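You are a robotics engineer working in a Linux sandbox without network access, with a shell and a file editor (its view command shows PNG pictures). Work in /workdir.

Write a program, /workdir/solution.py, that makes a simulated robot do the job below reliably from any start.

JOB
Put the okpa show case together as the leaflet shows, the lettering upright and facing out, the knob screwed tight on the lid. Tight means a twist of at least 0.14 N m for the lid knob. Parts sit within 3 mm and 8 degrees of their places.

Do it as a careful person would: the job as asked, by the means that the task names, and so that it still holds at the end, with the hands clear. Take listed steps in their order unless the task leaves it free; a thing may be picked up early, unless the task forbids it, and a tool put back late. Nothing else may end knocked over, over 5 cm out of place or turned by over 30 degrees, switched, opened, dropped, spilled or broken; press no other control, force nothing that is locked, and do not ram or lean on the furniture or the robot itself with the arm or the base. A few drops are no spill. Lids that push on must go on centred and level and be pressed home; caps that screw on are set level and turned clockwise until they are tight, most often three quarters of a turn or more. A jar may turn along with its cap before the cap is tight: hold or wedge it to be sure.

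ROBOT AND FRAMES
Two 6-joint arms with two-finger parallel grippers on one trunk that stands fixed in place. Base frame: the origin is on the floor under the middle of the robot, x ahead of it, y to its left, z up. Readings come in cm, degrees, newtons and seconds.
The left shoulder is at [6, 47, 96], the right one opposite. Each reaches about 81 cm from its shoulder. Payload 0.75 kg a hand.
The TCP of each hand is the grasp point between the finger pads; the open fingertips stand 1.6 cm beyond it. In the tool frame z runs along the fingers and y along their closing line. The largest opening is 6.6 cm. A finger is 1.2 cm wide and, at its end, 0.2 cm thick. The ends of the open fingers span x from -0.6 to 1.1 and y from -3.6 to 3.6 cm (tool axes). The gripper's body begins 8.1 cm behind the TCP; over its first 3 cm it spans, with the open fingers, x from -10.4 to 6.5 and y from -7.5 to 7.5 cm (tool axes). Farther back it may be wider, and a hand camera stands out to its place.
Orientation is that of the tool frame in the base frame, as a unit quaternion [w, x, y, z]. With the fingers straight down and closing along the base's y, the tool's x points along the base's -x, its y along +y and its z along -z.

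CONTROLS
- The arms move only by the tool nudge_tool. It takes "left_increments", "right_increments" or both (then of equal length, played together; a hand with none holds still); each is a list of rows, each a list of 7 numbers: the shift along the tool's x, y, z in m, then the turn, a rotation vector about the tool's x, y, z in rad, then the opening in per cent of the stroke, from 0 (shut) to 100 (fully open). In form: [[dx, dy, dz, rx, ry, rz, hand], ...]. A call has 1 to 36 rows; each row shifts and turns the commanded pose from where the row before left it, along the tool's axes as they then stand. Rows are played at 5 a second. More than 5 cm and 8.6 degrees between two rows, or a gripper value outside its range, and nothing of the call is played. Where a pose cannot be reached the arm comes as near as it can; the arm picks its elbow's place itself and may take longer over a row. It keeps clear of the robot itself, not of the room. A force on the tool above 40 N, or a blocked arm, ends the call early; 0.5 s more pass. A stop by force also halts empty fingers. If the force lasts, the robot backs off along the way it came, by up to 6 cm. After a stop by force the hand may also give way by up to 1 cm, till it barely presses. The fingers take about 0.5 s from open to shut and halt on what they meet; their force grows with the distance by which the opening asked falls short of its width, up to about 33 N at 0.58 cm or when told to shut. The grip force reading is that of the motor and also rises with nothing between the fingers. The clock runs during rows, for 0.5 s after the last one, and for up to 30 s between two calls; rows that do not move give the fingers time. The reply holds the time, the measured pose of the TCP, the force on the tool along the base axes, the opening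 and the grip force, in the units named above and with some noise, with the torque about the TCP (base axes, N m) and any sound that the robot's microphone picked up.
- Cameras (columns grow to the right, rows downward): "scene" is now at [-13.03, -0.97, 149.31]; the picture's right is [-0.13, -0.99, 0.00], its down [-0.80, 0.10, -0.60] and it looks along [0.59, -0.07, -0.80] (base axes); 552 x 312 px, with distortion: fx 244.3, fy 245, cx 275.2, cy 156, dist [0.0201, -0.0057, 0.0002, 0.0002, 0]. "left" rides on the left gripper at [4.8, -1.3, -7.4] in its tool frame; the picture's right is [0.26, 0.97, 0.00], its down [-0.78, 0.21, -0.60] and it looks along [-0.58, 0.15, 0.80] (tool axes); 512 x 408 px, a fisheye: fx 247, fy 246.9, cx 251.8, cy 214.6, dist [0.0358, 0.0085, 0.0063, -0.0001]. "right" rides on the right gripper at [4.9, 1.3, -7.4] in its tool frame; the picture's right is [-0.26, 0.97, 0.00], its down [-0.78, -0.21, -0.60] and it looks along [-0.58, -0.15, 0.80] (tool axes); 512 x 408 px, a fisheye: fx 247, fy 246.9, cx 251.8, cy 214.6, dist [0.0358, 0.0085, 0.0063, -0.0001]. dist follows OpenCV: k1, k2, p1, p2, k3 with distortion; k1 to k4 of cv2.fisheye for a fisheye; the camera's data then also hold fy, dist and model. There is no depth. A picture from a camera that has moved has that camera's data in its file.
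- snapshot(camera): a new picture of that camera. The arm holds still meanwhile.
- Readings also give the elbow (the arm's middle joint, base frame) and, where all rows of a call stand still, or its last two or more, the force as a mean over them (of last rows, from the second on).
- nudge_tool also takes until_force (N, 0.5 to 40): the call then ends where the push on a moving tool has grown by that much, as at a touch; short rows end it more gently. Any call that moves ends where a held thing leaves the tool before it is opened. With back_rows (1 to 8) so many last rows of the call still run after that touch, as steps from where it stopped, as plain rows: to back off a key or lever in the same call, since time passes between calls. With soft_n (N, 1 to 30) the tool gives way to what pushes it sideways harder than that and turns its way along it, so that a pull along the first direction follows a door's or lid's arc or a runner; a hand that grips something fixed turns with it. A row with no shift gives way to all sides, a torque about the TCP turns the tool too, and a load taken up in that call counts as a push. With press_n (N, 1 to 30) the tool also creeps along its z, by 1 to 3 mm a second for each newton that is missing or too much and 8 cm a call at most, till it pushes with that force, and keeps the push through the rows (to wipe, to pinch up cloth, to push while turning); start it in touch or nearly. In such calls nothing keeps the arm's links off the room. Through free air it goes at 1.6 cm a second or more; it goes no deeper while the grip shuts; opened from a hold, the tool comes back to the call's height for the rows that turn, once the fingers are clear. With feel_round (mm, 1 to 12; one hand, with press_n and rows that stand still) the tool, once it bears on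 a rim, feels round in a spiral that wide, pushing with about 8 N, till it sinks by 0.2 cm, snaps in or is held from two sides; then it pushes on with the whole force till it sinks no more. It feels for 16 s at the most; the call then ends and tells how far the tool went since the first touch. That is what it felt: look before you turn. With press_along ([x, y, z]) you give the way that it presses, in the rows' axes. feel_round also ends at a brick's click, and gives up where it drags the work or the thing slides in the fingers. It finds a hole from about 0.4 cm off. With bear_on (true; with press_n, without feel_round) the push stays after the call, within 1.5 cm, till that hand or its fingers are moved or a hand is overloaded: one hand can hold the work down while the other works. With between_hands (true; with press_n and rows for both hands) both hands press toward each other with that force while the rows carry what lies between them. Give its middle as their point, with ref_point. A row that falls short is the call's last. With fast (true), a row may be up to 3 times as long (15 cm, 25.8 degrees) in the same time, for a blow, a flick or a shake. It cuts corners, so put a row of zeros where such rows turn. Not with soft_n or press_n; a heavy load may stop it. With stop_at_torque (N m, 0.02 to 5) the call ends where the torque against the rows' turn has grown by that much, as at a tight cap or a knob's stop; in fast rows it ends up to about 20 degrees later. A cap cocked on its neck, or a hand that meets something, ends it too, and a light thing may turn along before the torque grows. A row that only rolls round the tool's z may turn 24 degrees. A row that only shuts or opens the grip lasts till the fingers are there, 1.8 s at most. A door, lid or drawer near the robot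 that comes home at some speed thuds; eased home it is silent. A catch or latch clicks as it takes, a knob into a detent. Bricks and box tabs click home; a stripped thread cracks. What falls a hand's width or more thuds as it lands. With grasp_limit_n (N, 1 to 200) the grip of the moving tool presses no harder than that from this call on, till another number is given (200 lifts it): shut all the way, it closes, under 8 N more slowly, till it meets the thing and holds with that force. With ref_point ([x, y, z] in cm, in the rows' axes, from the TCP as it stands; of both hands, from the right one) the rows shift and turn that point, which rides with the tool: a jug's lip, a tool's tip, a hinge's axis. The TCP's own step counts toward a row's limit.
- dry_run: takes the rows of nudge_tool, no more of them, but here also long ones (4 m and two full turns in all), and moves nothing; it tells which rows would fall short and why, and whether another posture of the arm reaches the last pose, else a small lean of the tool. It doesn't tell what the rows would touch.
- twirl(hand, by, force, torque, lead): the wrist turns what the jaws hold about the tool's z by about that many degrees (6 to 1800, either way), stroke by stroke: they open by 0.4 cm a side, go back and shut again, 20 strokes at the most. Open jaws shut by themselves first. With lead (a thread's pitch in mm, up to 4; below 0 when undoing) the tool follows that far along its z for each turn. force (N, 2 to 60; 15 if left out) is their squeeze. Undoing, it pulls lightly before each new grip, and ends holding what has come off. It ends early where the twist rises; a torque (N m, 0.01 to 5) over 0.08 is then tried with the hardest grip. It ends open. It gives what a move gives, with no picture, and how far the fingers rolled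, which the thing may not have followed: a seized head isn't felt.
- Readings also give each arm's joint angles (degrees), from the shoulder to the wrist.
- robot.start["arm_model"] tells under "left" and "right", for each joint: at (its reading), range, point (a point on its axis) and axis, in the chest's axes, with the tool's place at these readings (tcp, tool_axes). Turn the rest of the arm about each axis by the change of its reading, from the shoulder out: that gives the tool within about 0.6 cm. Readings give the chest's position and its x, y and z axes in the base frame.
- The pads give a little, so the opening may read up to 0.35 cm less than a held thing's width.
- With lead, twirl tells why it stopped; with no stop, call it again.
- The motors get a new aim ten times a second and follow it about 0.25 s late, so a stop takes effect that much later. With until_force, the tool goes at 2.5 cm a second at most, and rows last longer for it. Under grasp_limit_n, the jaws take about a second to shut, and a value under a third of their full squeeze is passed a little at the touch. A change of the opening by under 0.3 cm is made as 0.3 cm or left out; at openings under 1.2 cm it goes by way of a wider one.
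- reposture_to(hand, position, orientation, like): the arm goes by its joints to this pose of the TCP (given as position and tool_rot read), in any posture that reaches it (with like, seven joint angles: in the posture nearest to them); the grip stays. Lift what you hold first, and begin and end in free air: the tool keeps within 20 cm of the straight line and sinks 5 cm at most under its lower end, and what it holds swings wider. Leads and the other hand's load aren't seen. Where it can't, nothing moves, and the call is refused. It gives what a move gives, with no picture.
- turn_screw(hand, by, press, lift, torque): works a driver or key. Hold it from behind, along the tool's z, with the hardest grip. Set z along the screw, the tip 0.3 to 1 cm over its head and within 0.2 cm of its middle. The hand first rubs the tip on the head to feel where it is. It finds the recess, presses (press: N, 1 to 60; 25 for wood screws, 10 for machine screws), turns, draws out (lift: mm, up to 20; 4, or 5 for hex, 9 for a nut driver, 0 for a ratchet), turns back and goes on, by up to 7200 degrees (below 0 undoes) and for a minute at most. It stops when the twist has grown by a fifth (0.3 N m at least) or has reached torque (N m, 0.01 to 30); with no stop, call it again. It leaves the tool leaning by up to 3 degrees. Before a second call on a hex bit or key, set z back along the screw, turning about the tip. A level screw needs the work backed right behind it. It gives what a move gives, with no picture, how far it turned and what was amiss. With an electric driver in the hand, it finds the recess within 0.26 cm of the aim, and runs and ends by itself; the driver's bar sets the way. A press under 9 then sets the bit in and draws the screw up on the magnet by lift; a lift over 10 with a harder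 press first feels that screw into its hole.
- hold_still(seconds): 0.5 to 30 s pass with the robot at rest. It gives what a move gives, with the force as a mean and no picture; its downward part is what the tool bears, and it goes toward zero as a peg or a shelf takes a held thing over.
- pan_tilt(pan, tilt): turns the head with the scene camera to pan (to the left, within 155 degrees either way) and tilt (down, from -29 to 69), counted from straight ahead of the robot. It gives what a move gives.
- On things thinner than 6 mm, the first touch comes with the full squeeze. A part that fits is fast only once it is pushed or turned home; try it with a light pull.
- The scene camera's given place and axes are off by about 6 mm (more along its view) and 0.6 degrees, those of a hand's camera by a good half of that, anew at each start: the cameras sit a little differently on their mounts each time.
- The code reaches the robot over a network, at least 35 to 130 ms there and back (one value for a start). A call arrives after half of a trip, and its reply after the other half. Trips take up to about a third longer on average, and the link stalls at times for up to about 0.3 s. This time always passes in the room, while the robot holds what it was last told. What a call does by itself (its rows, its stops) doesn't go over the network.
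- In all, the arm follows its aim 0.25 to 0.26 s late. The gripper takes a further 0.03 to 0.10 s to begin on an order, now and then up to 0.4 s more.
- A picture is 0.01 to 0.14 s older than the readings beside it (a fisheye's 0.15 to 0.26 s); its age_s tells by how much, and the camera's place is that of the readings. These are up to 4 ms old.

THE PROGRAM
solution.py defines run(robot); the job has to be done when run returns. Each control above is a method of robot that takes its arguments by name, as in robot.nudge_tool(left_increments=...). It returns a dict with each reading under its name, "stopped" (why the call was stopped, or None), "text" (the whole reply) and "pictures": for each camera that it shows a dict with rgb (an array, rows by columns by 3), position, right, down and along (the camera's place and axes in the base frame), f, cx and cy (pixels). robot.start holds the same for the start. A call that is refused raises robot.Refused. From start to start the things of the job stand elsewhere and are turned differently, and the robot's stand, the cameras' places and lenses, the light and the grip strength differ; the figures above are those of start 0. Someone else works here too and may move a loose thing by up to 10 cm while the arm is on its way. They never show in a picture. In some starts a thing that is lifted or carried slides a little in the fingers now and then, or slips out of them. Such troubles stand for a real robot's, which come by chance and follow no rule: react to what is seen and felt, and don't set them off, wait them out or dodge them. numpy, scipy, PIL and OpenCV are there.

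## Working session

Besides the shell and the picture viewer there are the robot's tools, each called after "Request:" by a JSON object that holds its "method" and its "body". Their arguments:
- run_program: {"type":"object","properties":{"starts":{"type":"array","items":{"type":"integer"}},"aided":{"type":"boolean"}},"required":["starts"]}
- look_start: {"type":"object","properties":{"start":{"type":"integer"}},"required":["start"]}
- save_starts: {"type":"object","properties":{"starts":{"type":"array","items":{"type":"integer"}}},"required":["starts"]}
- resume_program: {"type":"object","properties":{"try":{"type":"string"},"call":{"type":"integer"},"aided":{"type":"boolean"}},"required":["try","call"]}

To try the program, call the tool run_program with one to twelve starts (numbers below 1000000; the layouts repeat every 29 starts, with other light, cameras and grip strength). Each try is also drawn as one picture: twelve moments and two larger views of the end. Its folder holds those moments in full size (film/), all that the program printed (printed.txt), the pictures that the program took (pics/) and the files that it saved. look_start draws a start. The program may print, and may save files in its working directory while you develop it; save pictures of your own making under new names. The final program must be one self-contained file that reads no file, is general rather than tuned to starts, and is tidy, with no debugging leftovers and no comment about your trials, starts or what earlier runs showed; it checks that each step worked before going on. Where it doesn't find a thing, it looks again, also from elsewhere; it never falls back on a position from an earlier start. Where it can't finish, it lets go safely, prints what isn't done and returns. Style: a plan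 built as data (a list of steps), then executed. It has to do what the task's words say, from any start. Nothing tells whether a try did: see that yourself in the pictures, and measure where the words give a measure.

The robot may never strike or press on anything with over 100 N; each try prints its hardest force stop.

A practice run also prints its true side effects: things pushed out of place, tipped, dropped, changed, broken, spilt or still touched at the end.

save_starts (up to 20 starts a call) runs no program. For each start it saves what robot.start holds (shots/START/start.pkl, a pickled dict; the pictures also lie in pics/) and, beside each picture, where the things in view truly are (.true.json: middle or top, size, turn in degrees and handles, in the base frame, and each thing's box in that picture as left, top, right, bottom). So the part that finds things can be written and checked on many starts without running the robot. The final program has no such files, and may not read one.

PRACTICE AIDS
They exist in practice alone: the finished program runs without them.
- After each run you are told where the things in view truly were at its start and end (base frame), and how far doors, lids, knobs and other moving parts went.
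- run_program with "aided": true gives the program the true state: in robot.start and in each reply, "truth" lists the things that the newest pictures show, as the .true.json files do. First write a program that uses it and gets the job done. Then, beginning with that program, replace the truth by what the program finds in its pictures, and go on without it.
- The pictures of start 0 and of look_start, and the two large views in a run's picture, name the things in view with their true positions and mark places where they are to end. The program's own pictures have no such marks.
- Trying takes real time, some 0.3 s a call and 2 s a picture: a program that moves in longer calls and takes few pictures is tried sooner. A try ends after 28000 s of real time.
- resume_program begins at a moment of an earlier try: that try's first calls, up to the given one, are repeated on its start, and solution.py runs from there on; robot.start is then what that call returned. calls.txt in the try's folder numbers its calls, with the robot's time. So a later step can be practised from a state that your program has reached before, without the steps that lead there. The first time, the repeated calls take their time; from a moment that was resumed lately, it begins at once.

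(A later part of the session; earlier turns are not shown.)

```bash
cd /workdir && cat src/c9_skills.py
```

```text
# ----------------------------------------------------------------------------------------- handling

ASIDES = [(0, 0), (0, 0), (0, 0.15), (0, -0.15), (0.15, 0), (-0.15, 0), (0, 0)]
LET_GO, IN_GROOVES = spread(0.12, 0.12, 0.3, 1.2, 1.2, 1.5), spread(0.12, 0.04, 0.3, 0.2, 1, 0.3)
LEANING, LAID_IN = spread(0.12, 0.12, 0.06, 2.5, 2.5, 1.5), spread(0.1, 0.1, 0.03, 0.1, 0.1, 0.5)
FINGERTIP, FINGER_ASIDES = np.array([0.35, 0, 1.56]), [(0.1, 0), (0.55, 0), (0.3, 0.45), (0.3, -0.45), (-0.4, 0)]
TIGHT = 0.25


class Assembler(Observer):
    """The skills: fetching, handing over, setting in and screwing."""

    def holding(self, arm, part):
        return abs(arm.opening - part.kind.width + 0.08) < min(0.45, part.kind.width / 2)

    def approach(self, part, way):
        """Brings the open fingers round a part, looking as they near it; a pane shows only by what it stands in."""
        arm, expected = way.arm, part.pose
        arm.grip = 100 * part.kind.opening / STROKE
        for move, share in ((self.travel, 1), (self.glide, 0.4)):
            move(arm, way.tool(part.pose) @ exp(share * log(way.exit)))
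            seen = self.regard(arm, part)
            if not (part.held or part in seen or (part in self.panes and (share < 1 or part.parent in seen))):
                self.miss(part.parent if share == 1 and part.parent in self.boards and part.parent not in seen else part)
            if np.any(np.greater(apart(expected, part.pose), (2, 15))):
                raise Trouble(f'the {part.name} is not placed as it seemed')
        self.settle(arm, way.tool(part.pose))
        print('  at grasp', D6(way.tool(part.pose), arm.pose), S6(self.world.doubt(arm, part)))  # DEV

    def grab(self, part, way):
        arm, kind = way.arm, part.kind
        self.approach(part, way)
        self.set_grip(arm, 0)
        if not self.holding(arm, part):
            self.release(arm, kind.opening, way.exit)
            if part.held:
                raise Trouble(f'the second hand did not get hold of the {part.name}')
            self.miss(part)
        self.world.attach(part, arm)
        self.world.loosen(part, seen_from(inv(part.local), spread(0.04, 0.5, 0.04, 3, 0.7, 3)))
        squared = np.diag([0, 0.03 ** -2, 0, np.radians(kind.give) ** -2, 0, np.radians(kind.give) ** -2])
        self.world.fuse(arm, part, way.grasp, squared)
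        arm.held, part.gripped, part.floor, part.alternatives = part, part.local, self.table.pose[2, 3], []

    def release(self, arm, width, way):
        self.set_grip(arm, width)
        arm.held = None
        self.glide(arm, arm.pose @ way)

    def recheck(self, arm, viewers, doubt=1.0):
        """Makes sure that the part is still in hand and measures anew how it sits there; returns what was seen."""
        part = arm.held
        if not self.holding(arm, part):
            raise Trouble(f'the {part.name} has slipped out')
        before = part.local  # DEV
        self.world.loosen(part, seen_from(inv(part.local), spread(0.1, 0.01, 0.15, part.kind.give, 1.5, 0.3) * doubt ** 2))
        seen = [thing for viewer in viewers for thing in self.regard(viewer, part)]
        print('  in hand moved', D6(inv(before), inv(part.local)), S6(self.world.doubt(arm, part)), arm.opening)  # DEV
        return seen

    def as_planned(self, way):
        part = way.arm.held
        distance, angle = apart(way.grasp, inv(part.local))
        if distance > 0.9 or angle > 7:
            raise Trouble(f'the {part.name} has shifted in the fingers')

    def fetch(self, part, way):
        """Takes a part and lifts it clear; one that slides and stays in its stand is let go again."""
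        arm, parent = way.arm, part.parent
        self.grab(part, way)
        start, local = part.pose, inv(parent.pose) @ part.pose
        if parent is self.table and not part.fallen:
            part.origin = parent, local
        self.glide(arm, raised(arm, shift(z=part.rise + 1) @ arm.pose, 2.5), 0.5)
        self.recheck(arm, [arm])
        lifted = (part.pose - start)[2, 3]
        if lifted < part.rise + 0.2:
            self.press(arm, shift(z=-lifted) @ arm.pose)
            self.world.put(part, parent, local, IN_STAND)
            self.release(arm, part.kind.opening, way.exit)
            raise Trouble(f'the {part.name} did not come free')
        self.as_planned(way)

    def hand_over(self, move):
        part, giver, taker = move.part, move.pick.arm, move.place.arm
        self.travel(giver, move.relay @ inv(part.local))
        self.recheck(giver, [giver])
        if not self.behold(taker, part):
            self.behold(taker, part, anew=True)
        self.as_planned(move.pick)
        self.grab(part, replace(move.place, exit=PARTING))
        self.release(giver, part.kind.opening, PARTING)
        self.recheck(taker, self.arms)

    def attend(self, move, anew):
        """Brings the camera of the free hand to bear on the seat."""
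        kind, seat = move.part.kind, move.base.pose @ move.seat
        busy = [move.tool(height) @ way for height in (0, move.depth / 2, move.depth) for way in (np.eye(4), move.place.exit) if move.part.held]
        self.watch(self.other(move.place.arm), apply(seat, kind.sights), seat[:3, :3] @ kind.face, anew, busy)

    def bring(self, move):
        """Holds the part over its seat, with the other hand's camera on the spot."""
        part, arm = move.part, move.place.arm
        self.travel(arm, raised(arm, move.tool(move.depth + HOVER), 2.0))
        part.floor = (move.base.pose @ move.seat)[2, 3]
        for anew in (False, True):
            self.attend(move, anew)
            seen = self.recheck(arm, (arm, self.other(arm)), 2.0)
            if part in seen and move.base in seen + [self.table]:
                break
        if move.base not in seen + [self.table]:
            self.miss(move.base)
        self.as_planned(move.place)

    def enter(self, move, aside, strict):
        """Lines the part up while it comes down, then dips it; tells whether it went in or met the rim."""
        arm, depth = move.place.arm, move.depth
        helper, offset = self.other(arm), shift(*(move.base.pose @ move.seat)[:3, :2] @ np.array(aside))
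        self.glide(arm, offset @ move.tool(depth + 1.0), 0.4)
        self.recheck(arm, (arm, helper), 0.7)
        self.as_planned(move.place)
        for height in (0.7, 0.5, 0.35, 0.3, 0.3):
            self.glide(arm, offset @ move.tool(depth + height), 0.3)
            self.regard(arm, move.part)
            print('   line', D6(move.base.pose @ move.seat, move.part.pose))  # DEV
            if height < 0.6 and move.beside(aside) < 0.12:
                break
        for dip, felt, seen in [(1.2, 0.25, 0.4 if strict else -1)] if depth < 1 else [(0.9, 0.25, 0.3), (1.8, 1.0, 0.8)]:
            self.press(arm, shift(z=depth - dip - move.height()) @ arm.pose if dip > 1.5 else offset @ move.tool(depth - dip), 0.3)
            print('  felt', D6(move.base.pose @ move.seat, move.part.pose), '%.2f' % (move.height() - depth), arm.force)  # DEV
            if move.height() > depth - felt:
                return False
            self.world.loosen(arm, arm.stray / 4)
            self.recheck(arm, [helper], 1.5)
            print('  dip', D6(move.base.pose @ move.seat, move.part.pose), '%.2f %.2f' % (move.beside(), move.height() - depth), arm.force)  # DEV
            if move.height() > depth - seen:
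                return False
        return True

    def glazing(self, move):
        return move.part in self.panes and move.base is self.plinth

    def splayed(self, move):
        """Whether the posts at a pane's ends lean apart, as they do when an end has missed its groove."""
        posts, splays = sorted(self.posts, key=lambda post: apart(post.local, move.seat)[0])[:2], []
        for look in range(4):
            if look:
                self.attend(move, True)
            picture, camera = self.snapshot(self.other(move.place.arm))
            fits = [self.world.measure(picture, camera, post, post.local) for post in posts]
            print('  fits', [fit and float(round(fit.share, 2)) for fit in fits])  # DEV
            if all(fit is not None and fit.good for fit in fits):
                first, second = (apply(inv(fit.camera), [0 * Z, POST_LENGTH * Z]) for fit in fits)
                feet, tops = np.linalg.norm(first - second, axis=1)
                print('  splay %.2f' % (tops - feet), move.part.held, [(t['centre'], t['tilt']) for p in posts for t in tr(self.link, p)])  # DEV
                splays.append(tops - feet)
                if splays[-1] < 0.75 or len(splays) == 2:
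                    break
        return min(splays, default=0) >= 0.75

    def lower(self, move, strict):
        """Takes a part that has entered down to its seat; tells whether it got there."""
        arm, last = move.place.arm, move.place.drop - 0.7
        for height in (10, 7.5, 5, 2.3) if self.glazing(move) else (last,):
            self.press(arm, move.tool(height), 0.6)
            print('  down', height, D6(move.base.pose @ move.seat, move.part.pose), arm.force)  # DEV
            if move.depth > 1 and move.height() > max(height, 0) + 0.9:
                return False
        if self.glazing(move):
            if strict and self.splayed(move):
                return False
            self.press(arm, move.tool(max(last, 0.3)), 0.6)
        return True

    def insert(self, move):
        arm = move.place.arm
        for attempt, aside in enumerate(ASIDES):
            if self.enter(move, aside, attempt < 2) and self.lower(move, attempt < 5):
                return
            self.press(arm, shift(z=move.depth + 1.2 - move.clearance()) @ arm.pose, 0.6)
        raise Trouble(f'the {move.part.name} does not go in')

    def confirm(self, move):
        """Looks whether a part that was let go sits in its seat."""
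        part, arm = move.part, move.place.arm
        if self.glazing(move) and self.splayed(move):
            self.world.put(part, move.base, shift(z=1.2) @ move.seat, IN_GROOVES)
            part.rise = move.depth - 1
            raise Trouble(f'the {part.name} is wedged between the posts')
        opaque, leeway = part not in self.panes, 0.45 * max(1.0, move.depth)
        part.alternatives = [move.seat @ shift(z=np.clip(move.depth, 0.8, 1.8))] * opaque
        sightings, needed = sum(part in self.regard(viewer, part) for viewer in (self.other(arm), arm)), 2 if opaque else 1
        for viewer in (self.other(arm), arm):
            if sightings < needed or (opaque and move.astray() > 0.9 * leeway):
                sightings += self.behold(viewer, part, True)
        print('  left', sightings, D6(move.seat, part.local), S6(self.world.doubt(part, move.base)))  # DEV
        part.alternatives, part.rise = [], max(move.depth - move.clearance(), 0.5)
        if sightings < needed:
            self.lose(part)
            raise Trouble(f'the {part.name} is not to be seen in its place')
        if (opaque and move.astray() > leeway) or (part.fallen and apart(move.seat, part.local)[1] > 45):
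            raise Trouble(f'the {part.name} does not sit right')
        part.fallen = False

    def take_up(self, move):
        print(describe(move))  # DEV
        if not move.part.held:
            move.part.tried[move.pick.grasp.tobytes()] += 0.5
            self.fetch(move.part, move.pick)
        if move.relay is not None:
            self.hand_over(move)

    def carry_out(self, move):
        part, arm = move.part, move.place.arm
        self.take_up(move)
        self.bring(move)
        try:
            self.insert(move)
            self.press(arm, arm.pose)
        except Trouble:
            self.take(self.link.hold_still(seconds=1))
            if self.holding(arm, part):
                raise
        self.world.put(part, move.base, move.seat, IN_GROOVES if self.glazing(move) else LET_GO)
        self.release(arm, part.kind.opening, move.place.exit)
        self.confirm(move)

    def set_back(self, part):
        """Returns the part in hand to where it was taken from."""
        parent, local = part.origin
        move = self.transfer(part, parent, [local @ turn('z', angle) for angle in ((0, 90, 180, 270) if part in self.posts else (0,))],
                             part.kind.stand_depth)
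        if move is None:
            raise Trouble(f'no way to set the {part.name} back')
        self.carry_out(move)

    def choose(self, parts, base, places, turns):
        """The handiest transfer of one of these parts to the first place that has one; a fallen post may go in with either end."""
        def handiest(place):
            moves = [self.transfer(part, base, [place @ turn('z', angle) for angle in turns], part.kind.seat_depth) for part in parts]
            return min(filter(None, moves), key=lambda move: move.cost, default=None)

        for place in places:
            move = handiest(place)
            if parts[0].fallen:
                parts[0].flip()
                other = handiest(place)
                if other is not None and (move is None or other.cost < move.cost):
                    return other
                parts[0].flip()
            if move is not None:
                return move
        return None

    def fit(self, parts, base, places, turns):
        """Builds one of these parts into the free place that is farthest from where they are kept."""
        loose = [part for part in parts if part.seat is None]
        if base in self.wanted or not any(part.held for part in loose):
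            self.survey()
        self.require(base, *loose)
        loose = [part for part in loose if part.held or part.fallen or part.parent is base][:1] or loose
        for part in [part for part in loose if part.alternatives]:
            self.examine(part)
        free = [place for place in places if all(part.seat is None or part.parent is not base or apart(place, part.seat)[0] > 1 for part in self.parts)]
        free.sort(key=lambda place: -np.linalg.norm((base.pose @ place)[:3, 3] - shoulder(1 if parts is self.posts else -1)))
        move = self.choose(loose, base, free, turns)
        if move is None and loose[0].fallen and (detour := self.transfer(loose[0], None, [], 0)):
            self.take_up(detour)
            move = self.choose(loose, base, free, turns)
        if move is None:
            if loose[0].held:
                self.set_back(loose[0])
            raise Trouble(f'no way to bring the {loose[0].name} to its place')
        self.carry_out(move)
        self.build_in(move)

    def build_in(self, move):
        part = move.part
        part.seat = move.seat
        self.patterns.pop(part, None)
        self.world.put(part, move.base, move.seat, LEANING if part in self.posts + self.panes else LAID_IN)
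        if part is self.frame:
            self.patterns.pop(self.plinth, None)
        if part in self.posts:
            self.plinth.shape = replace(self.plinth.shape, edges=self.plinth.shape.edges + [edge.moved(move.seat) for edge in part.shape.edges])

    def tighten(self):
        """Twirls the knob until the wrist meets the tight torque twice in a row."""
        knob, stops = self.knob, 0
        ways = self.holds(knob.kind, upright(knob.kind.grasps), knob.pose, 0, self.space([knob])).values()
        if not ways:
            raise Trouble('the knob is out of reach from above')
        way = min(ways, key=lambda way: way.cost + abs(way.arm.posture(way.tool(knob.pose))[5] - 20 * way.arm.side) / 100)
        arm = way.arm
        for _ in range(12):
            self.approach(knob, way)
            reply = self.take(self.link.twirl(hand=arm.name, by=450, torque=TIGHT, lead=1.0))
            print('twirl', reply['stopped'], reply.get('fingers rolled'), reply.get('strokes'), tr(self.link, knob))  # DEV
            arm.anchor()
            self.set_grip(arm, STROKE)
            self.press(arm, arm.pose @ way.exit @ turn('z', arm.side * arm.joints[5] / 8), 1.0)
            self.world.loosen(knob, spread(0.02, 0.02, 0.12, 0, 0, 0))
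            self.world.loosen(self.plinth, spread(0.2, 0.2, 0, 0, 0, 2))
            self.regard(arm, knob)
            print('screwed', P6(knob.local), P6(self.plinth.pose))  # DEV
            stops = stops + 1 if 'torque asked for' in (reply['stopped'] or '') else 0
            if stops == 2:
                return
        raise Trouble('the knob does not get tight')

    def socket_grips(self, goal):
        """For each arm a tool pose, in the plinth's frame, with the shut fingers' tip square in the mouth of a socket."""
        space, options = self.space([self.plinth]), {}
        for arm, corner in itertools.product(self.arms, CORNERS):
            mouth = self.plinth.pose @ shift(*SOCKET_AT * corner, PLINTH_TOP)
            toward = heading(pose(np.c_[mouth[:3, 3] - shoulder(arm.side), Y, Z]))
            for tilt, swing in itertools.product(range(10, 41, 5), (0, -20, 20)):
                square = wrap(toward + swing - heading(mouth), 90)
                tool = shift(*mouth[:3, 3]) @ pointing(toward + swing, tilt, square) @ shift(*-FINGERTIP)
                postures = [arm.posture(shift(z=height) @ tool) for height in (-1, 5)]
                arrival = arm.posture(shift(*apply(goal @ inv(self.plinth.pose), mouth[:3, 3]) - mouth[:3, 3] - Z) @ tool)
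                cost = strain(arm, postures).max() + min(strain(arm, arrival)[0], 6) + (tilt / 25) ** 2 + abs(swing) / 100
                if stretch(shift(z=5) @ tool, arm.side) < REACH and space.room(arm, postures, 0).min() > 0:
                    options.setdefault(arm, []).append((cost, corner, tool))
        pairs = sorted(itertools.product(*[options.get(arm, []) for arm in self.arms]), key=lambda pair: pair[0][0] + pair[1][0])
        for (_, corner, left), (_, other, right) in pairs:
            coming = [self.right.posture(shift(z=height) @ right) for height in (0, 5)]
            if corner != other and Space(arm_boxes(self.left, self.left.posture(left))).room(self.right, coming, 0).min() > 1.5:
                return {self.left: inv(self.plinth.pose) @ left, self.right: inv(self.plinth.pose) @ right}
        raise Trouble('the plinth is out of reach')

    def sink(self, arm, grip):
        """Puts the shut fingers' tip into a socket and returns it in the plinth's frame; from the rim it tries to each side."""
        for aside in FINGER_ASIDES:
            mouth = self.plinth.pose @ grip @ shift(*aside)
            self.settle(arm, mouth @ shift(z=-0.6))
            self.press(arm, mouth @ shift(z=1.1))
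            tip = apply(inv(self.plinth.pose) @ arm.pose, FINGERTIP)
            print('  tip', tip, aside)  # DEV
            if tip[2] < PLINTH_TOP - 0.4:
                return tip
            self.press(arm, mouth @ shift(z=-1.5))
        raise Trouble('a fingertip does not go into its socket')

    def draw_plinth(self):
        """Slides the plinth, with a fingertip of each hand in a socket, to where both arms reach all of its seats."""
        if self.wanted:
            self.survey()
        plinth, goal = self.plinth, self.goal_for_plinth()
        if np.all(np.less(apart(plinth.pose, goal), (1.5, 4))):
            return
        grips = self.socket_grips(goal)
        for arm, grip in grips.items():
            arm.grip = 0.0
            (self.travel if arm is self.left else self.drive)(arm, shift(z=5) @ plinth.pose @ grip)
            for back in (2.0, 1.2):
                if plinth not in self.regard(arm):
                    self.miss(plinth)
                self.glide(arm, plinth.pose @ grip @ shift(z=-back))
        tips = {arm: self.sink(arm, grip) for arm, grip in grips.items()}
        self.play({arm: arm.aims([arm.posture(shift(*apply(at, tip) - apply(plinth.pose, tip)) @ arm.pose)
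                                  for at in between(plinth.pose, goal, 0.8, 2)]) for arm, tip in tips.items()})
        self.world.put(plinth, self.table, inv(self.table.pose) @ goal, RESTING)
        self.follow({arm: arm.line(shift(z=4) @ arm.pose @ shift(z=-2)) for arm in grips})
        if not any([plinth in self.regard(arm) for arm in grips]):
            self.miss(plinth)
        print('plinth', P6(goal), P6(plinth.pose))  # DEV
        if not np.all(np.less(apart(plinth.pose, goal), (2, 6))):
            raise Trouble('the plinth did not follow the fingers')

    def recover(self):
        """Notes what has been dropped, and draws empty hands back from what they are close to."""
        self.take(self.link.hold_still(seconds=1))
        for arm in self.arms:
            self.world.loosen(arm, arm.stray)
            if arm.held and not self.holding(arm, arm.held):
                self.lose(arm.held)
                arm.held = None
            if arm.held is None and self.space().room(arm, [arm.joints], arm.opening)[0] < 1:
                self.press(arm, raised(arm, arm.pose @ shift(z=-3), 3), 0.8)

    def withdraw(self):
        """Lets go of what is in hand, back in its stand or else set down, and takes the hands clear."""
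        self.recover()
        for arm in self.arms:
            if arm.held:
                with contextlib.suppress(Trouble):
                    self.set_back(arm.held)
        for arm in self.arms:
            if arm.held:
                part = arm.held
                self.press(arm, shift(z=-self.space([part]).drop(apply(part.pose, part.shape.points()))) @ arm.pose, 0.8)
                self.world.attach(part, self.table)
                self.release(arm, part.kind.opening, PARTING)
        for arm in self.arms:
            self.park(arm)


# ----------------------------------------------------------------------------------------- the plan

@dataclass
class Step:
    task: str
    action: callable
    arguments: tuple = ()
    attempts: int = 9


def plan(job):
    plinth, either_way = job.plinth, (0, 180)
    return [Step('find the parts', job.scout, attempts=3),
            Step('draw the plinth within reach', job.draw_plinth),
            *[Step(f'stand post {n} in the plinth', job.fit, (job.posts, plinth, POST_SEATS, (0,))) for n in (1, 2, 3, 4)],
            *[Step(f'slide in short pane {n}', job.fit, (job.short_panes, plinth, SHORT_SEATS, either_way)) for n in (1, 2)],
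            Step('slide in the plain long pane', job.fit, ([job.plain], plinth, LONG_SEATS, either_way)),
            Step('slide in the lettered pane, lettering outward', job.fit, ([job.lettered], plinth, LONG_SEATS, (0,))),
            Step('set the top frame on the posts', job.fit, ([job.frame], plinth, [FRAME_SEAT], either_way)),
            Step('lay the lid in the frame', job.fit, ([job.lid], job.frame, [LID_SEAT], either_way)),
            Step('set the knob on the stud', job.fit, ([job.knob], job.lid, [KNOB_SEAT], range(0, 360, 72))),
            Step('screw the knob tight', job.tighten, attempts=5)]


def execute(job, step):
    """Tries a step until its own checks pass; tells whether they did."""
    for attempt in range(step.attempts):
        try:
            if attempt:
                job.recover()
            step.action(*step.arguments)
            done(job, step)  # DEV
            return True
        except (Trouble, job.link.Refused) as trouble:
            print(f'{step.task}: {trouble}')
            troubled(job, step, trouble)  # DEV
    return False


def run(robot):
    job = Assembler(robot)
    steps = plan(job)
    while steps and execute(job, steps[0]):
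        steps.pop(0)
    try:
        job.withdraw()
    except (Trouble, robot.Refused) as trouble:
        print(f'take the hands clear: {trouble}')
    print('Not done: ' + '; '.join(step.task for step in steps) if steps else 'The show case is together.')
```

```bash
cd /workdir && cat src/c5_arm.py && cat src/c8_job.py
```

```text
# ------------------------------------------------------------------------------------------ motion

STROKE = 6.61


class Arm(Hand):
    """Commands one arm.  The rows are relative, so the arm keeps its own account of the commanded pose."""
    WEIGHTS = ((1, (3, 0, 18), 7.8), (2, (15, 0, 0), 5.9), (6, (0, 0, -14), 9.8))
    SOFTNESS = np.array([0, 0.165, 0.15, 1.0, 0.7, 0])
    FRICTION, LOAD_FRICTION = np.array([0.25, 0.22, 0.47, 0.12, 0.14, 0.3]), np.array([0, 0.07, 0, 0, 0, 0])

    def __init__(self, world, name, start):
        super().__init__(world, name, start)
        self.mounting = inv(self.read) @ Picture(start['pictures'][name]).given
        self.camera = Thing(world, name + ' camera', self, self.mounting, spread(0.25, 0.25, 0.35, 0.25, 0.25, 0.25))
        self.bias, self.grip, self.held = np.zeros(6), 100.0, None
        self.anchor()

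    def gravity(self, posture):
        """Torque of the arm's weight on each joint, in N m."""
        frames, twists = links(posture, self.side), screws(posture, self.side)
        return sum(weight / 100 * (twists[2] + np.cross(twists[3:].T, apply(frames[link], point))[:, 2]) * (np.arange(6) <= link)
                   for link, point, weight in self.WEIGHTS)

    def anchor(self):
        self.aim = forward(self.joints + self.bias + self.SOFTNESS * self.gravity(self.joints), self.side)

    def rows(self, aims):
        changes = [log(inv(before) @ aim) for before, aim in zip([self.aim] + aims, aims)]
        return [[*map(float, change[:3] / 100), *map(float, change[3:]), float(self.grip)] for change in changes]

    def aims(self, postures):
        """Commanded poses that make up for sag and friction along these postures."""
        out, last, drag = [], inverse(self.read, self.side), np.zeros(6)
        for posture in postures:
            torque = self.gravity(posture)
            friction = self.FRICTION + self.LOAD_FRICTION * np.abs(torque)
            drag, last = np.clip(drag + 8 * (posture - last), -friction, friction), posture
            out.append(forward(posture + self.bias + self.SOFTNESS * torque + drag, self.side))
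        return out

    def learn(self, postures):
        """After a move through free air, takes a share of what each joint fell short by for a lasting bias."""
        short = np.clip(wrap(postures[-1] - inverse(self.read, self.side)), -3, 3)
        self.bias = np.clip(self.bias + np.interp(np.ptp(postures, axis=0).max(), (0, 10), (0.3, 0.5)) * short, -4, 4)

    def line(self, goal, step=1.0, angle=3.0):
        """Postures on the straight way to a true tool pose."""
        return [self.posture(tool) for tool in between(self.pose, goal, step, angle)]


class Robot:
    """The two arms and three cameras, and the world as they know it."""

    def __init__(self, link):
        self.link, self.world = link, World()
        self.arms = [Arm(self.world, name, link.start) for name in ('left', 'right')]
        self.left, self.right = self.arms
        self.scene_camera = Thing(self.world, 'scene camera', None, np.eye(4), np.zeros((6, 6)))

    def take(self, reply):
        for arm in self.arms:
            arm.take(reply)
        return reply

    def play(self, aims):
        """Plays commanded poses, given by arm; returns why the motion ended early, if it did."""
        count = max(map(len, aims.values())) + 1
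        aims = {arm: list(poses) + [poses[-1]] * (count - len(poses)) for arm, poses in aims.items()}
        for first in range(0, count, 36):
            batch = {arm: poses[first:first + 36] for arm, poses in aims.items()}
            reply = self.take(self.link.nudge_tool(**{arm.name + '_increments': arm.rows(poses) for arm, poses in batch.items()}))
            for arm, poses in batch.items():
                arm.aim = poses[-1]
            reason = reply['stopped'] or ('out of reach' if 'out of reach' in reply['text'] else None)
            if reason:
                for arm in aims:
                    arm.anchor()
                return reason
        return None

    def follow(self, paths):
        """Moves arms through free air along postures."""
        reason = self.play({arm: arm.aims(postures) for arm, postures in paths.items()})
        if reason:
            raise Trouble(f'the arm stopped on its way: {reason}')
        for arm, postures in paths.items():
            arm.learn(postures)

    def glide(self, arm, goal, step=1.0):
        self.follow({arm: arm.line(goal, step, 3 * step)})

    def settle(self, arm, goal):
        """Glides to a true tool pose, and again while the arm comes to rest beside it."""
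        for _ in range(4):
            distance, angle = apart(arm.pose, goal)
            if distance < 0.2 and angle < 1.2:
                break
            self.glide(arm, goal, 0.8)
            if apart(arm.pose, goal)[0] > 1.2:
                raise Trouble(f'the {arm.name} hand meets something on its way')

    def press(self, arm, goal, step=0.4):
        """A straight move that may meet something."""
        self.play({arm: arm.aims(arm.line(goal, step, 2))})

    def set_grip(self, arm, width):
        arm.grip = float(np.clip(100 * width / STROKE, 0, 100))
        self.play({arm: [arm.aim]})

    def snapshot(self, arm=None):
        """A new picture of an arm's camera, or of the scene camera, and that camera."""
        name = 'scene' if arm is None else arm.name
        return Picture(self.link.snapshot(camera=name)['pictures'][name]), self.scene_camera if arm is None else arm.camera

    def turn_head(self, pan, tilt):
        self.take(self.link.pan_tilt(pan=pan, tilt=tilt))
        self.take(self.link.hold_still(seconds=1))
        self.world.put(self.scene_camera, None, self.snapshot()[0].given, spread(0.6, 0.6, 0.9, 0.6, 0.6, 0.6))


def paced(waypoints, side, step=3.5, angle=7.0):
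    """Postures along straight joint moves, one a row, with a gentle start and end."""
    fine = np.vstack([np.linspace(a, b, 60) for a, b in zip(waypoints, waypoints[1:])])
    tools = forward(fine, side)
    moves = np.linalg.norm(np.diff(tools[:, :3, 3], axis=0), axis=1)
    turns = np.degrees((Rotation.from_matrix(tools[:-1, :3, :3]).inv() * Rotation.from_matrix(tools[1:, :3, :3])).magnitude())
    time = np.r_[0, np.cumsum(np.max([moves / step, turns / angle, np.abs(np.diff(fine, axis=0)).max(1) / 9], 0) + 1e-9)]
    count = int(time[-1]) + 3
    speed = np.minimum(1, np.minimum(np.arange(1, count + 1), np.arange(count, 0, -1)) / 3)
    return [np.array([np.interp(t, time, joint) for joint in fine.T]) for t in np.cumsum(speed) / speed.sum() * time[-1]]


# ------------------------------------------------------------------------------------- the workshop

RESTING, ASKEW = spread(0.7, 0.7, 0.02, 0.05, 0.05, 3), spread(0, 0, 0.2, 1, 1, 0)
IN_STAND, FALLEN, PROPPED = spread(0.1, 0.1, 0.1, 1, 1, 2), spread(0.2, 0.2, 0.3, 1, 1, 3), spread(0.3, 0.3, 0.15, 4, 4, 1)


class Part(Thing):
    """A part of the case.  Until it has a seat, it keeps where it was taken from and how far it has to rise to come free."""

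    def __init__(self, world, name, parent, local, covariance, kind):
        super().__init__(world, name, parent, local, covariance, kind.shape)
        self.kind, self.seat, self.origin, self.rise = kind, None, (parent, local), kind.stand_depth
        self.alternatives, self.gripped, self.floor, self.tried = [], None, 0.0, Counter()
        self.fallen, self.votes = False, np.zeros(2)

    @property
    def held(self):
        return isinstance(self.parent, Arm)

    @property
    def stray(self):
        """A part may have slid between the pads; a standing pane can only have moved along its slots."""
        if self.held:
            return seen_from(inv(self.local), spread(0.3, 0.01, 0.4, self.kind.give, 3, 0.3))
        if self.fallen:
            return FALLEN
        if self.alternatives and not self.tried:
            return PROPPED
        return Thing.stray if self.shape.screens else spread(0.3, 0.02, 0, 0, 0, 0.1)

    @property
    def screens(self):
        """In their rack the panes mirror each other too much to be seen through."""
        return self.shape.screens or self.shape.boxes * (self.parent is self.origin[0])

    def guesses(self, share):
        """A held part may have turned between the pads, or slid down as far as the floor of its seat."""
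        out = list(self.alternatives)
        if self.held and share < CONVINCING:
            down, body = unit(-self.parent.pose[2, :3] * [1, 0, 1]), Space(boxes_of(self, np.eye(4)))
            starts = [shift(*slide * down) @ self.gripped for slide in np.arange(0, 5, 1.2)]
            starts += [self.local] * int(min(apart(start, self.local)[1] for start in starts) > 6)
            out += [turn('y', angle) @ start for start in starts for angle in self.kind.pivots
                    if body.distance(apply(inv(start), PAD[None])).min() < 0.1 and (self.parent.pose @ start)[2, 3] > self.floor - 0.6]
        return out

    def orient(self, picture, camera):
        """Rolls the axes of a fallen post to where its grooves have been seen."""
        self.votes = self.votes + grooves(picture, inv(self.pose) @ camera.pose, self.world.solids(self.pose, self))
        print('  grooves', self.votes)  # DEV
        while self.votes.min() < 0:
            self.world.attach(self, self.parent, turn('z', 90))
            self.votes, self.gripped = self.votes[::-1] * [1, -1], self.local

    def flip(self):
        """A post is the same with its ends swapped."""
        self.world.attach(self, self.parent, POST_FLIP)
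        self.votes, self.gripped = self.votes[::-1], self.local


@dataclass
class Transfer:
    """How a part gets into a seat of this depth: directly, or by way of a pose at which it changes hands."""
    part: Part
    base: Thing
    seat: np.ndarray
    depth: float
    pick: Hold
    place: Hold
    cost: float
    relay: np.ndarray | None = None

    def tool(self, height):
        """The tool pose that puts the part, as it sits in the hand, this high over its seat."""
        return shift(z=height) @ self.base.pose @ self.seat @ inv(self.part.local)

    def errors(self):
        """Where each foot of the part is, counted from its place in the seat."""
        feet = np.c_[self.part.kind.feet, np.zeros(len(self.part.kind.feet))]
        return apply(inv(self.base.pose @ self.seat) @ self.part.pose, feet) - feet

    def beside(self, aside=(0, 0)):
        return np.abs(self.errors()[:, :2] - aside).max()

    def height(self):
        return self.errors()[:, 2].max()

    def clearance(self):
        return self.errors()[:, 2].min()

    def astray(self):
        return max(self.beside(), self.height())


class Workshop(Robot):
    """The robot with what it knows of the table, and its ways of moving about there."""

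    def __init__(self, link):
        super().__init__(link)
        world = self.world
        self.table = Thing(world, 'table', None, shift(z=74), spread(0.001, 0.001, 0.4, 0.05, 0.05, 0.001), Shape([], [TABLE], []))
        self.plinth = Thing(world, 'plinth', self.table, np.eye(4), RESTING, plinth_shape())
        self.leaflet = Thing(world, 'leaflet', self.table, np.eye(4), RESTING, leaflet_shape())
        self.boards = [Thing(world, name, self.table, np.eye(4), RESTING, shape)
                       for name, shape in (('post board', post_board_shape()), ('pane board', pane_board_shape()))]
        post, short, long = post_kind(), pane_kind(SHORT_PANE), pane_kind(LONG_PANE)
        self.posts = [Part(world, 'post', self.boards[0], stand, spread(0.05, 0.05, 0.02, 0.3, 0.3, 1), post) for stand in POST_STANDS]
        self.lettered, *self.short_panes, self.plain = self.panes = [
            Part(world, name, self.boards[1], stand, spread(0.15, 0.05, 0.02, 0.5, 0.05, 0.3), kind) for name, kind, stand
            in zip(('lettered pane', 'short pane', 'short pane', 'plain pane'), (long, short, short, long), PANE_STANDS)]
        self.frame, self.lid, self.knob = [Part(world, name, self.table, np.eye(4), RESTING, kind) for name, kind
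                                           in (('top frame', frame_kind()), ('lid', lid_kind()), ('knob', knob_kind()))]
        self.parts, self.suspects = self.posts + self.panes + [self.frame, self.lid, self.knob], []
        self.front = self.facing = None

    def other(self, arm):
        return self.left if arm is self.right else self.right

    def space(self, without=(), arm=None):
        """Everything that stands or may stand about, the strips beside the boards, and the given arm with what it holds."""
        things = [self.table, self.plinth, self.leaflet, *self.boards, *[part for part in self.parts if not part.held]]
        boxes = [box for thing in things if thing.present and thing not in without for box in boxes_of(thing)]
        boxes += [(board.pose, block(22, 22, 0, height, 21, (gap + 22) * side))
                  for board, side in zip(self.boards, (1, -1)) if board.present for gap, height in ((17, 5), (22, 13))]
        if arm is not None:
            boxes += arm_boxes(arm) + (boxes_of(arm.held) if arm.held and arm.held not in without else [])
        return Space(boxes + self.suspects + [(np.eye(4), PLATFORM)])

    def home(self, arm):
        return shift(30, 40 * arm.side, 106) @ pointing(-25 * arm.side, 10)

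    def load(self, arm):
        """Points on the held part in the tool's frame, and below them the room that it needs if it slides."""
        if arm.held is None:
            return None
        points = apply(arm.held.local, arm.held.shape.points(2.0))
        return np.vstack([points, points - 1.5 * arm.pose[2, :3]])

    def drive(self, arm, goal, margins=(2.5, 1.0)):
        opening, space = arm.opening if arm.held else max(arm.opening, arm.grip * STROKE / 100), self.space(arm=self.other(arm))
        waypoints = next(filter(None, (route(arm, goal, space, opening, self.load(arm), margin) for margin in margins)), None)
        if waypoints is None:
            raise NoWay(f'no clear way for the {arm.name} arm')
        self.follow({arm: [q for leg in zip(waypoints, waypoints[1:]) for q in paced(leg, arm.side, 2.5 if arm.held else 3.5)]})

    def park(self, arm):
        if apart(arm.pose, self.home(arm))[0] > 3:
            self.drive(arm, self.home(arm))

    def travel(self, arm, goal):
        """Goes to a true tool pose by a clear way; the other arm steps aside if it has to."""
        other = self.other(arm)
        if other.held is None and Space(arm_boxes(other)).room(arm, [arm.posture(goal)], STROKE, self.load(arm))[0] < 3:
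            self.park(other)
        try:
            self.drive(arm, goal, (2.5,))
        except NoWay:
            if other.held is None:
                self.park(other)
            self.drive(arm, goal)

    def holds(self, kind, grasps, rest, rise, space, drops=(0.0,), leans=(0.0,)):
        """All holds with these grasps on a part at a resting pose, by arm and number of the grasp."""
        found = {}
        for arm, (i, (grasp, _)), lean in itertools.product(self.arms, enumerate(grasps), leans):
< truncated lines 299-327 >
...1, meeting(kind, pick, place, space, part.fallen)
                if at is not None:
                    return Transfer(part, base, seat, depth, pick, place, cost, at)
        return best

    def goal_for_plinth(self):
        """Each part goes in best by the arm that fetches it; the panes' rack leaves only some of their grasps free."""
        def job(part, seat, side, relay, direct=None, turns=(0,)):
            seat, steep = shift(z=part.kind.seat_depth + HOVER) @ seat, [way for way in part.kind.grasps if way[0][2, 2] < -0.6]
            return [(side, steep if direct is None else direct, seat @ turn('z', angle), 0) for angle in turns] + [(-side, steep, seat, relay)]

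        def free(pane):
            picks = self.holds(pane.kind, pane.kind.grasps, pane.pose, pane.rise + 1, self.space([pane]))
            return [pane.kind.grasps[i] for arm, i in picks if arm is self.right]

        lid_seat, knob, short = FRAME_SEAT @ LID_SEAT, self.knob, self.short_panes[0]
        jobs = [job(post, seat, 1, RELAY_COST) for post, seat in zip(self.posts, POST_SEATS)]
        jobs += [job(short, seat, -1, 2 * RELAY_COST, free(short), (0, 180)) for seat in SHORT_SEATS]
        jobs += [job(self.plain, seat, -1, RELAY_COST) for seat in LONG_SEATS]
        jobs += [job(self.frame, FRAME_SEAT, 1, np.inf), job(self.lid, lid_seat, -1, np.inf),
                 job(knob, lid_seat @ KNOB_SEAT, 1, np.inf)]
        from_above = upright(knob.kind.grasps)[:1]
        jobs += 3 * [[(side, from_above, shift(z=2) @ lid_seat @ KNOB_SEAT, extra) for side, extra in ((1, 0), (-1, 0.7))]]
        return work_place(self.plinth, self.boards, self.front, self.facing, jobs)


# ------------------------------------------------------------------------------------------ looking

class Observer(Workshop):
    """Finds the things and keeps track of them."""

    def __init__(self, link):
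        super().__init__(link)
        self.patterns = {self.boards[0]: BOARD_PATTERN, self.boards[1]: PANE_BOARD_PATTERN, self.plinth: PLINTH_PATTERN,
                         self.frame: FRAME_PATTERN, self.leaflet: LEAFLET_PATTERN, self.lid: LID_PATTERN, self.knob: KNOB_PATTERN}
        self.lookalikes = {self.frame: [self.plinth], self.leaflet: [self.plinth], self.lid: [self.plinth, self.leaflet],
                           self.knob: [self.leaflet, self.lettered]}
        self.wanted, self.earlier = set(self.patterns), None
        for thing in self.wanted:
            thing.lost = True

    def regard(self, arm, *focus):
        return self.recognise(*self.snapshot(arm), *focus)

    def recognise(self, picture, camera, *focus):
        """Matches a picture first to the large things and then to those in focus; returns what was seen."""
        large = [thing for thing in (self.plinth, *self.boards, self.frame, self.lid) if thing.present and thing not in focus]
        large.sort(key=lambda thing: -self.world.in_view(picture, camera, thing))
        seen = [thing for thing in large + list(focus) if self.world.observe(picture, camera, thing)]
        for post in self.posts:
            if post.fallen and post in seen:
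                post.orient(picture, camera)
        return seen

    def watch(self, arm, points, face, anew, busy=()):
        """Brings an arm's camera to where it sees these points, square to a face if there is one, clear of the other arm's coming tool poses."""
        worker, points, here = self.other(arm), np.array(points), arm.camera.pose[:3, 3]
        boxes = [box for tool in busy for box in arm_boxes(worker, worker.posture(tool))]
        spaces, target = (self.space(arm=worker), Space(boxes)), points.mean(0)
        solids = self.world.solids(without=arm)
        fingers = [ConvexHull(finger_corners(STROKE, side)).equations for side in (1, -1)]
        toward = heading(pose(np.c_[target - shoulder(arm.side), Y, Z]))
        options = []
        for tool in [arm.pose] + [shift(*target) @ pointing(toward + swing, tilt) @ shift(2, 0, -distance)
                                  for swing in range(-80, 81, 20) for tilt in (15, 30, 45, 60, 72) for distance in (13, 18, 24, 31)]:
            cost = strain(arm, arm.posture(tool))[0] if stretch(tool, arm.side) < REACH else np.inf
            if np.isfinite(cost):
                eye, local = (tool @ arm.camera.local)[:3, 3], apply(inv(tool), points)
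                ahead = unit(apply(inv(arm.camera.local), local))[:, 2] > np.cos(np.radians(44))
                seen = ahead & ~hidden(points, eye, solids) & ~hidden(local, arm.camera.local[:3, 3], fingers)
                aslant = 3 * max(0.0, 0.8 - abs(unit(eye - target) @ face))
                moving = 2 * (np.linalg.norm(eye - here) < 9) if anew else 0.15 * bool(options)
                options.append((aslant + 0.3 * cost + np.linalg.norm(eye - target) / 20 + 3 * (1 - seen.mean()) + moving, tool))
        arm.grip = 100.0
        for _, tool in sorted(options, key=lambda option: option[0]):
            if min(space.room(arm, [arm.posture(tool)], STROKE)[0] for space in spaces) > 3:
                if apart(tool, arm.pose)[0] > 0.5 or arm.opening < STROKE - 0.5:
                    self.travel(arm, tool)
                return

    def behold(self, arm, part, anew=False):
        """Takes a free arm's camera to a part and looks at it."""
        points = apply(part.pose, 1.02 * part.shape.points(8) + 0.1 * Z)
        self.watch(arm, points, part.pose[:3, :3] @ part.kind.face, anew)
        return part in self.regard(arm, part)

    def nearest_arm(self, thing):
        return self.left if thing.pose[1, 3] > 0 else self.right

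    def examine(self, part):
        """Looks closely, from two sides, at a part whose place is only roughly known."""
        arm = self.nearest_arm(part)
        seen = [self.behold(arm, part, anew) for anew in (False, True)]
        part.alternatives = []
        if not any(seen):
            part.lost = True
            self.miss(part)

    def miss(self, thing):
        """The thing has to be searched for."""
        self.wanted.add(thing)
        self.world.loosen(thing, spread(0.7, 0.7, 0, 0, 0, 3))
        raise Trouble(f'the {thing.name} is not where it was')

    def lose(self, part):
        """Notes a part as dropped; the frame, the lid and the knob are first looked for straight below."""
        self.world.attach(part, self.table)
        part.rise = part.kind.stand_depth
        if part in self.patterns:
            below = self.supports(part).rest(flat(*part.local[:2, 3], 0, heading(part.local)), self.patterns[part].sole)
            self.world.put(part, self.table, below, RESTING + 2 * ASKEW)
            part.alternatives = [below @ flat(x, y, 0, 0) for x, y in circle(1.5, 6)]
        else:
            part.lost = True
            self.wanted.add(part)

    def on_table(self, boxes):
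        return [(inv(self.table.pose) @ at, box) for at, box in boxes]

    def supports(self, thing):
        """What the thing may lie on: a large part on the boards or on top of the case, a small one on anything flat."""
        if thing is self.knob or thing in self.posts:
            boxes = [box for other in (*self.boards, self.plinth, self.frame, self.lid) if other.present for box in boxes_of(other)]
        else:
            boxes = [boxes_of(board)[0] for board in self.boards if board.present and thing in self.parts]
        if thing in self.parts and all(post.seat is not None for post in self.posts):
            boxes.append((self.plinth.pose @ FRAME_SEAT, block(*CASE_HALF, 0, FRAME_SOCKET if thing is self.frame else FRAME_HEIGHT)))
        return Heights(self.on_table(boxes))

    def locate(self, thing, survey, camera):
        """Searches a picture for a thing by its pattern."""
        pattern, heights, (xs, ys) = self.patterns[thing], self.supports(thing), TABLE_AREA
        if thing in self.boards:
            ys = ys[ys > 0] if thing is self.boards[0] else ys[ys < 0]
        ignore = [box for other in self.lookalikes.get(thing, []) if other.present for box in boxes_of(other)]
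        found = survey.search(pattern, xs, ys, heights, self.on_table(ignore))
        print('  locate', thing.name, [(P6(place), '%.2f' % score) for place, score in found])  # DEV
        if not found:
            return
        place = found[0][0]
        if abs(wrap(heading(place) - heading(thing.pose))) > 90:
            place = place @ turn('z', 180)
        local = heights.rest(place, pattern.sole)
        self.world.put(thing, self.table, local, RESTING + ASKEW * (local[2, 2] < 0.9999) + spread(5, 5, 0, 0, 0, 0))
        self.world.fuse(thing, camera, inv(camera.pose) @ thing.pose, np.diag([1.5, 1.5, 0, 0, 0, 0]))
        self.wanted.discard(thing)
        if thing is self.knob:
            thing.alternatives = [survey.along_sight(place, height) for height in (0, BOARD_TOP, RACK_TOP)]
            thing.alternatives += [survey.along_sight(place, 0.6) @ turn('z', way) @ turn('y', 22) for way in range(0, 360, 60)]

    def traces(self, post, survey):
        """Near where a post was dropped, its stand and each change in the picture give poses that it may have, with their spreads."""
        survey.compare(self.earlier)
        heights, (x, y, _) = self.supports(post), apply(post.pose, POST_LENGTH / 2 * Z)
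        xs, ys = np.arange(max(x - 20, self.front - 2), x + 20), np.arange(y - 20, y + 20)
        stand = inv(self.table.pose) @ post.origin[0].pose @ post.origin[1]
        ignore = boxes_of(post, stand) + self.on_table(arm_boxes(self.left) + arm_boxes(self.right))
        if np.hypot(*stand[:2, 3] - (x, y)) < 5:
            yield [(stand @ turn('z', roll), spread(0.1, 0.1, 0.1, 3, 3, 2)) for roll in range(0, 360, 90)]
        for _ in range(3):
            lying = survey.search(LYING_PATTERN, xs, ys, heights, ignore, 7)
            print('  trace', *['%s %.2f' % (P6(place)[[0, 1, 2, 5]], score) for place, score in lying])  # DEV
            if not lying:
                return
            rests = [heights.rest(place @ shift(0, aside), LYING_PATTERN.sole) for place, _ in lying for aside in (0, 1, -1, 2, -2)]
            starts = [(rest @ side, seen_from(inv(side), spread(1, 0.5, 0.12, 4, 1, 4)))
                      for rest in rests for side in POST_LYING @ turn('z', np.arange(0, 360, 90))]
            for foot, _ in survey.search(STANDING_PATTERN, xs, ys, heights, ignore):
                starts += [(survey.along_sight(foot, height) @ turn('z', roll), spread(0.7, 0.7, 0.2, 1, 1, 10))
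                           for height in (0, 0.75, PLINTH_TOP) for roll in range(0, 360, 20)]
            yield starts
            ignore += boxes_of(post, rests[0] @ POST_LYING)

    def identify(self, post, starts):
        """Looks from three sides whether the post is near one of these poses on the table."""
        places, views = [self.table.pose @ at for at, _ in starts], []
        ends = np.vstack([apply(place, [2 * Z, POST_LENGTH * Z]) for place in places[::8]])
        arm = self.left if ends[:, 1].mean() > 0 else self.right
        self.suspects = [(place, block(1.5, 1.5, 0, POST_LENGTH)) for place in places[::9] if place[2, 2] > 0.9]
        for face in ((-1, 0, 0), (-0.7, 0.7, 0), (-0.7, -0.7, 0)):
            self.watch(arm, ends, 0.85 * places[0][:3, :3] @ face, bool(views))
            picture, camera = self.snapshot(arm)
            self.recognise(picture, camera)
            views.append((picture, inv(self.table.pose) @ camera.pose, self.world.solids(self.table.pose)))
        evidence, at, votes = max((pin_down(post.shape, views, *start) for start in starts), key=lambda fit: fit[0])
        print('  pinned %.1f' % evidence, apply(at, [0, 0, 7.75]), at[:3, 2], votes, [(t['centre'], t['yaw'], t['tilt']) for t in tr(self.link, post)])  # DEV
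        self.suspects = []
        if evidence > 28:
            self.world.put(post, self.table, at, FALLEN)
            post.fallen, post.votes = True, votes
        return evidence > 28

    def retrace(self, part, survey):
        """Finds a post or pane that has been dropped.  A pane is too clear to be found elsewhere than in its slots."""
        self.lose(part)
        if part in self.panes:
            self.world.put(part, *part.origin, IN_STAND)
        elif not any(self.identify(part, starts) for starts in list(self.traces(part, survey))):
            raise Trouble('the post that was dropped is not to be found')
        self.wanted.discard(part)

    def search(self, arm):
        picture, camera = self.snapshot(arm)
        survey = Survey(picture, inv(self.table.pose) @ camera.pose, self.front)
        self.front = survey.front
        for thing in [thing for thing in self.patterns if thing in self.wanted]:
            self.locate(thing, survey, camera)
        self.recognise(picture, camera)
        return survey

    def survey(self):
        """With the arms out of the way and the hands open, searches for what is wanted."""
        for arm in self.arms:
            arm.grip = 0.0 if arm.held else 100.0
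            self.park(arm)
        survey = self.search(None)
        for part in self.wanted.intersection(self.posts + self.panes):
            self.retrace(part, survey)
        if not any(post.fallen for post in self.posts):
            self.earlier = survey.picture

    def lookouts(self):
        return [(arm, shift(x, y * arm.side, 100) @ pointing(-35 * arm.side, tilt))
                for x, y, tilt in ((38, 22, 15), (48, 38, 10), (52, 12, 20)) for arm in self.arms]

    def require(self, *things):
        """Makes sure that these things are found, with the hands' cameras if the scene camera does not show them."""
        for arm, tool in self.lookouts():
            if not all(thing.present for thing in things) and arm.held is None:
                self.travel(arm, tool)
                self.regard(arm)
                self.search(arm)
        for thing in things:
            if not thing.present:
                raise Trouble(f'the {thing.name} is nowhere to be seen')

    def scout(self):
        """Finds the things, and learns from them how far the hands truly are from their readings."""
        for arm in self.arms:
            above = shift(z=max(0.0, 106 - arm.pose[2, 3])) @ arm.pose
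            self.follow({arm: paced([arm.joints, arm.posture(above), arm.posture(self.home(arm))], arm.side)})
        self.turn_head(0, 50)
        self.front = None
        self.survey()
        for arm, tool in self.lookouts()[:2]:
            self.regard(arm)
            self.travel(arm, tool)
            if len(self.regard(arm)) < 2:
                self.wanted.update(self.patterns)
                arm.forget()
                raise Trouble(f'the {arm.name} hand does not see the table as expected')
        self.require(self.plinth, self.leaflet, *self.boards)
        self.front = Survey(self.earlier, inv(self.table.pose) @ self.scene_camera.pose).front
        self.facing = heading(self.plinth.pose)
```

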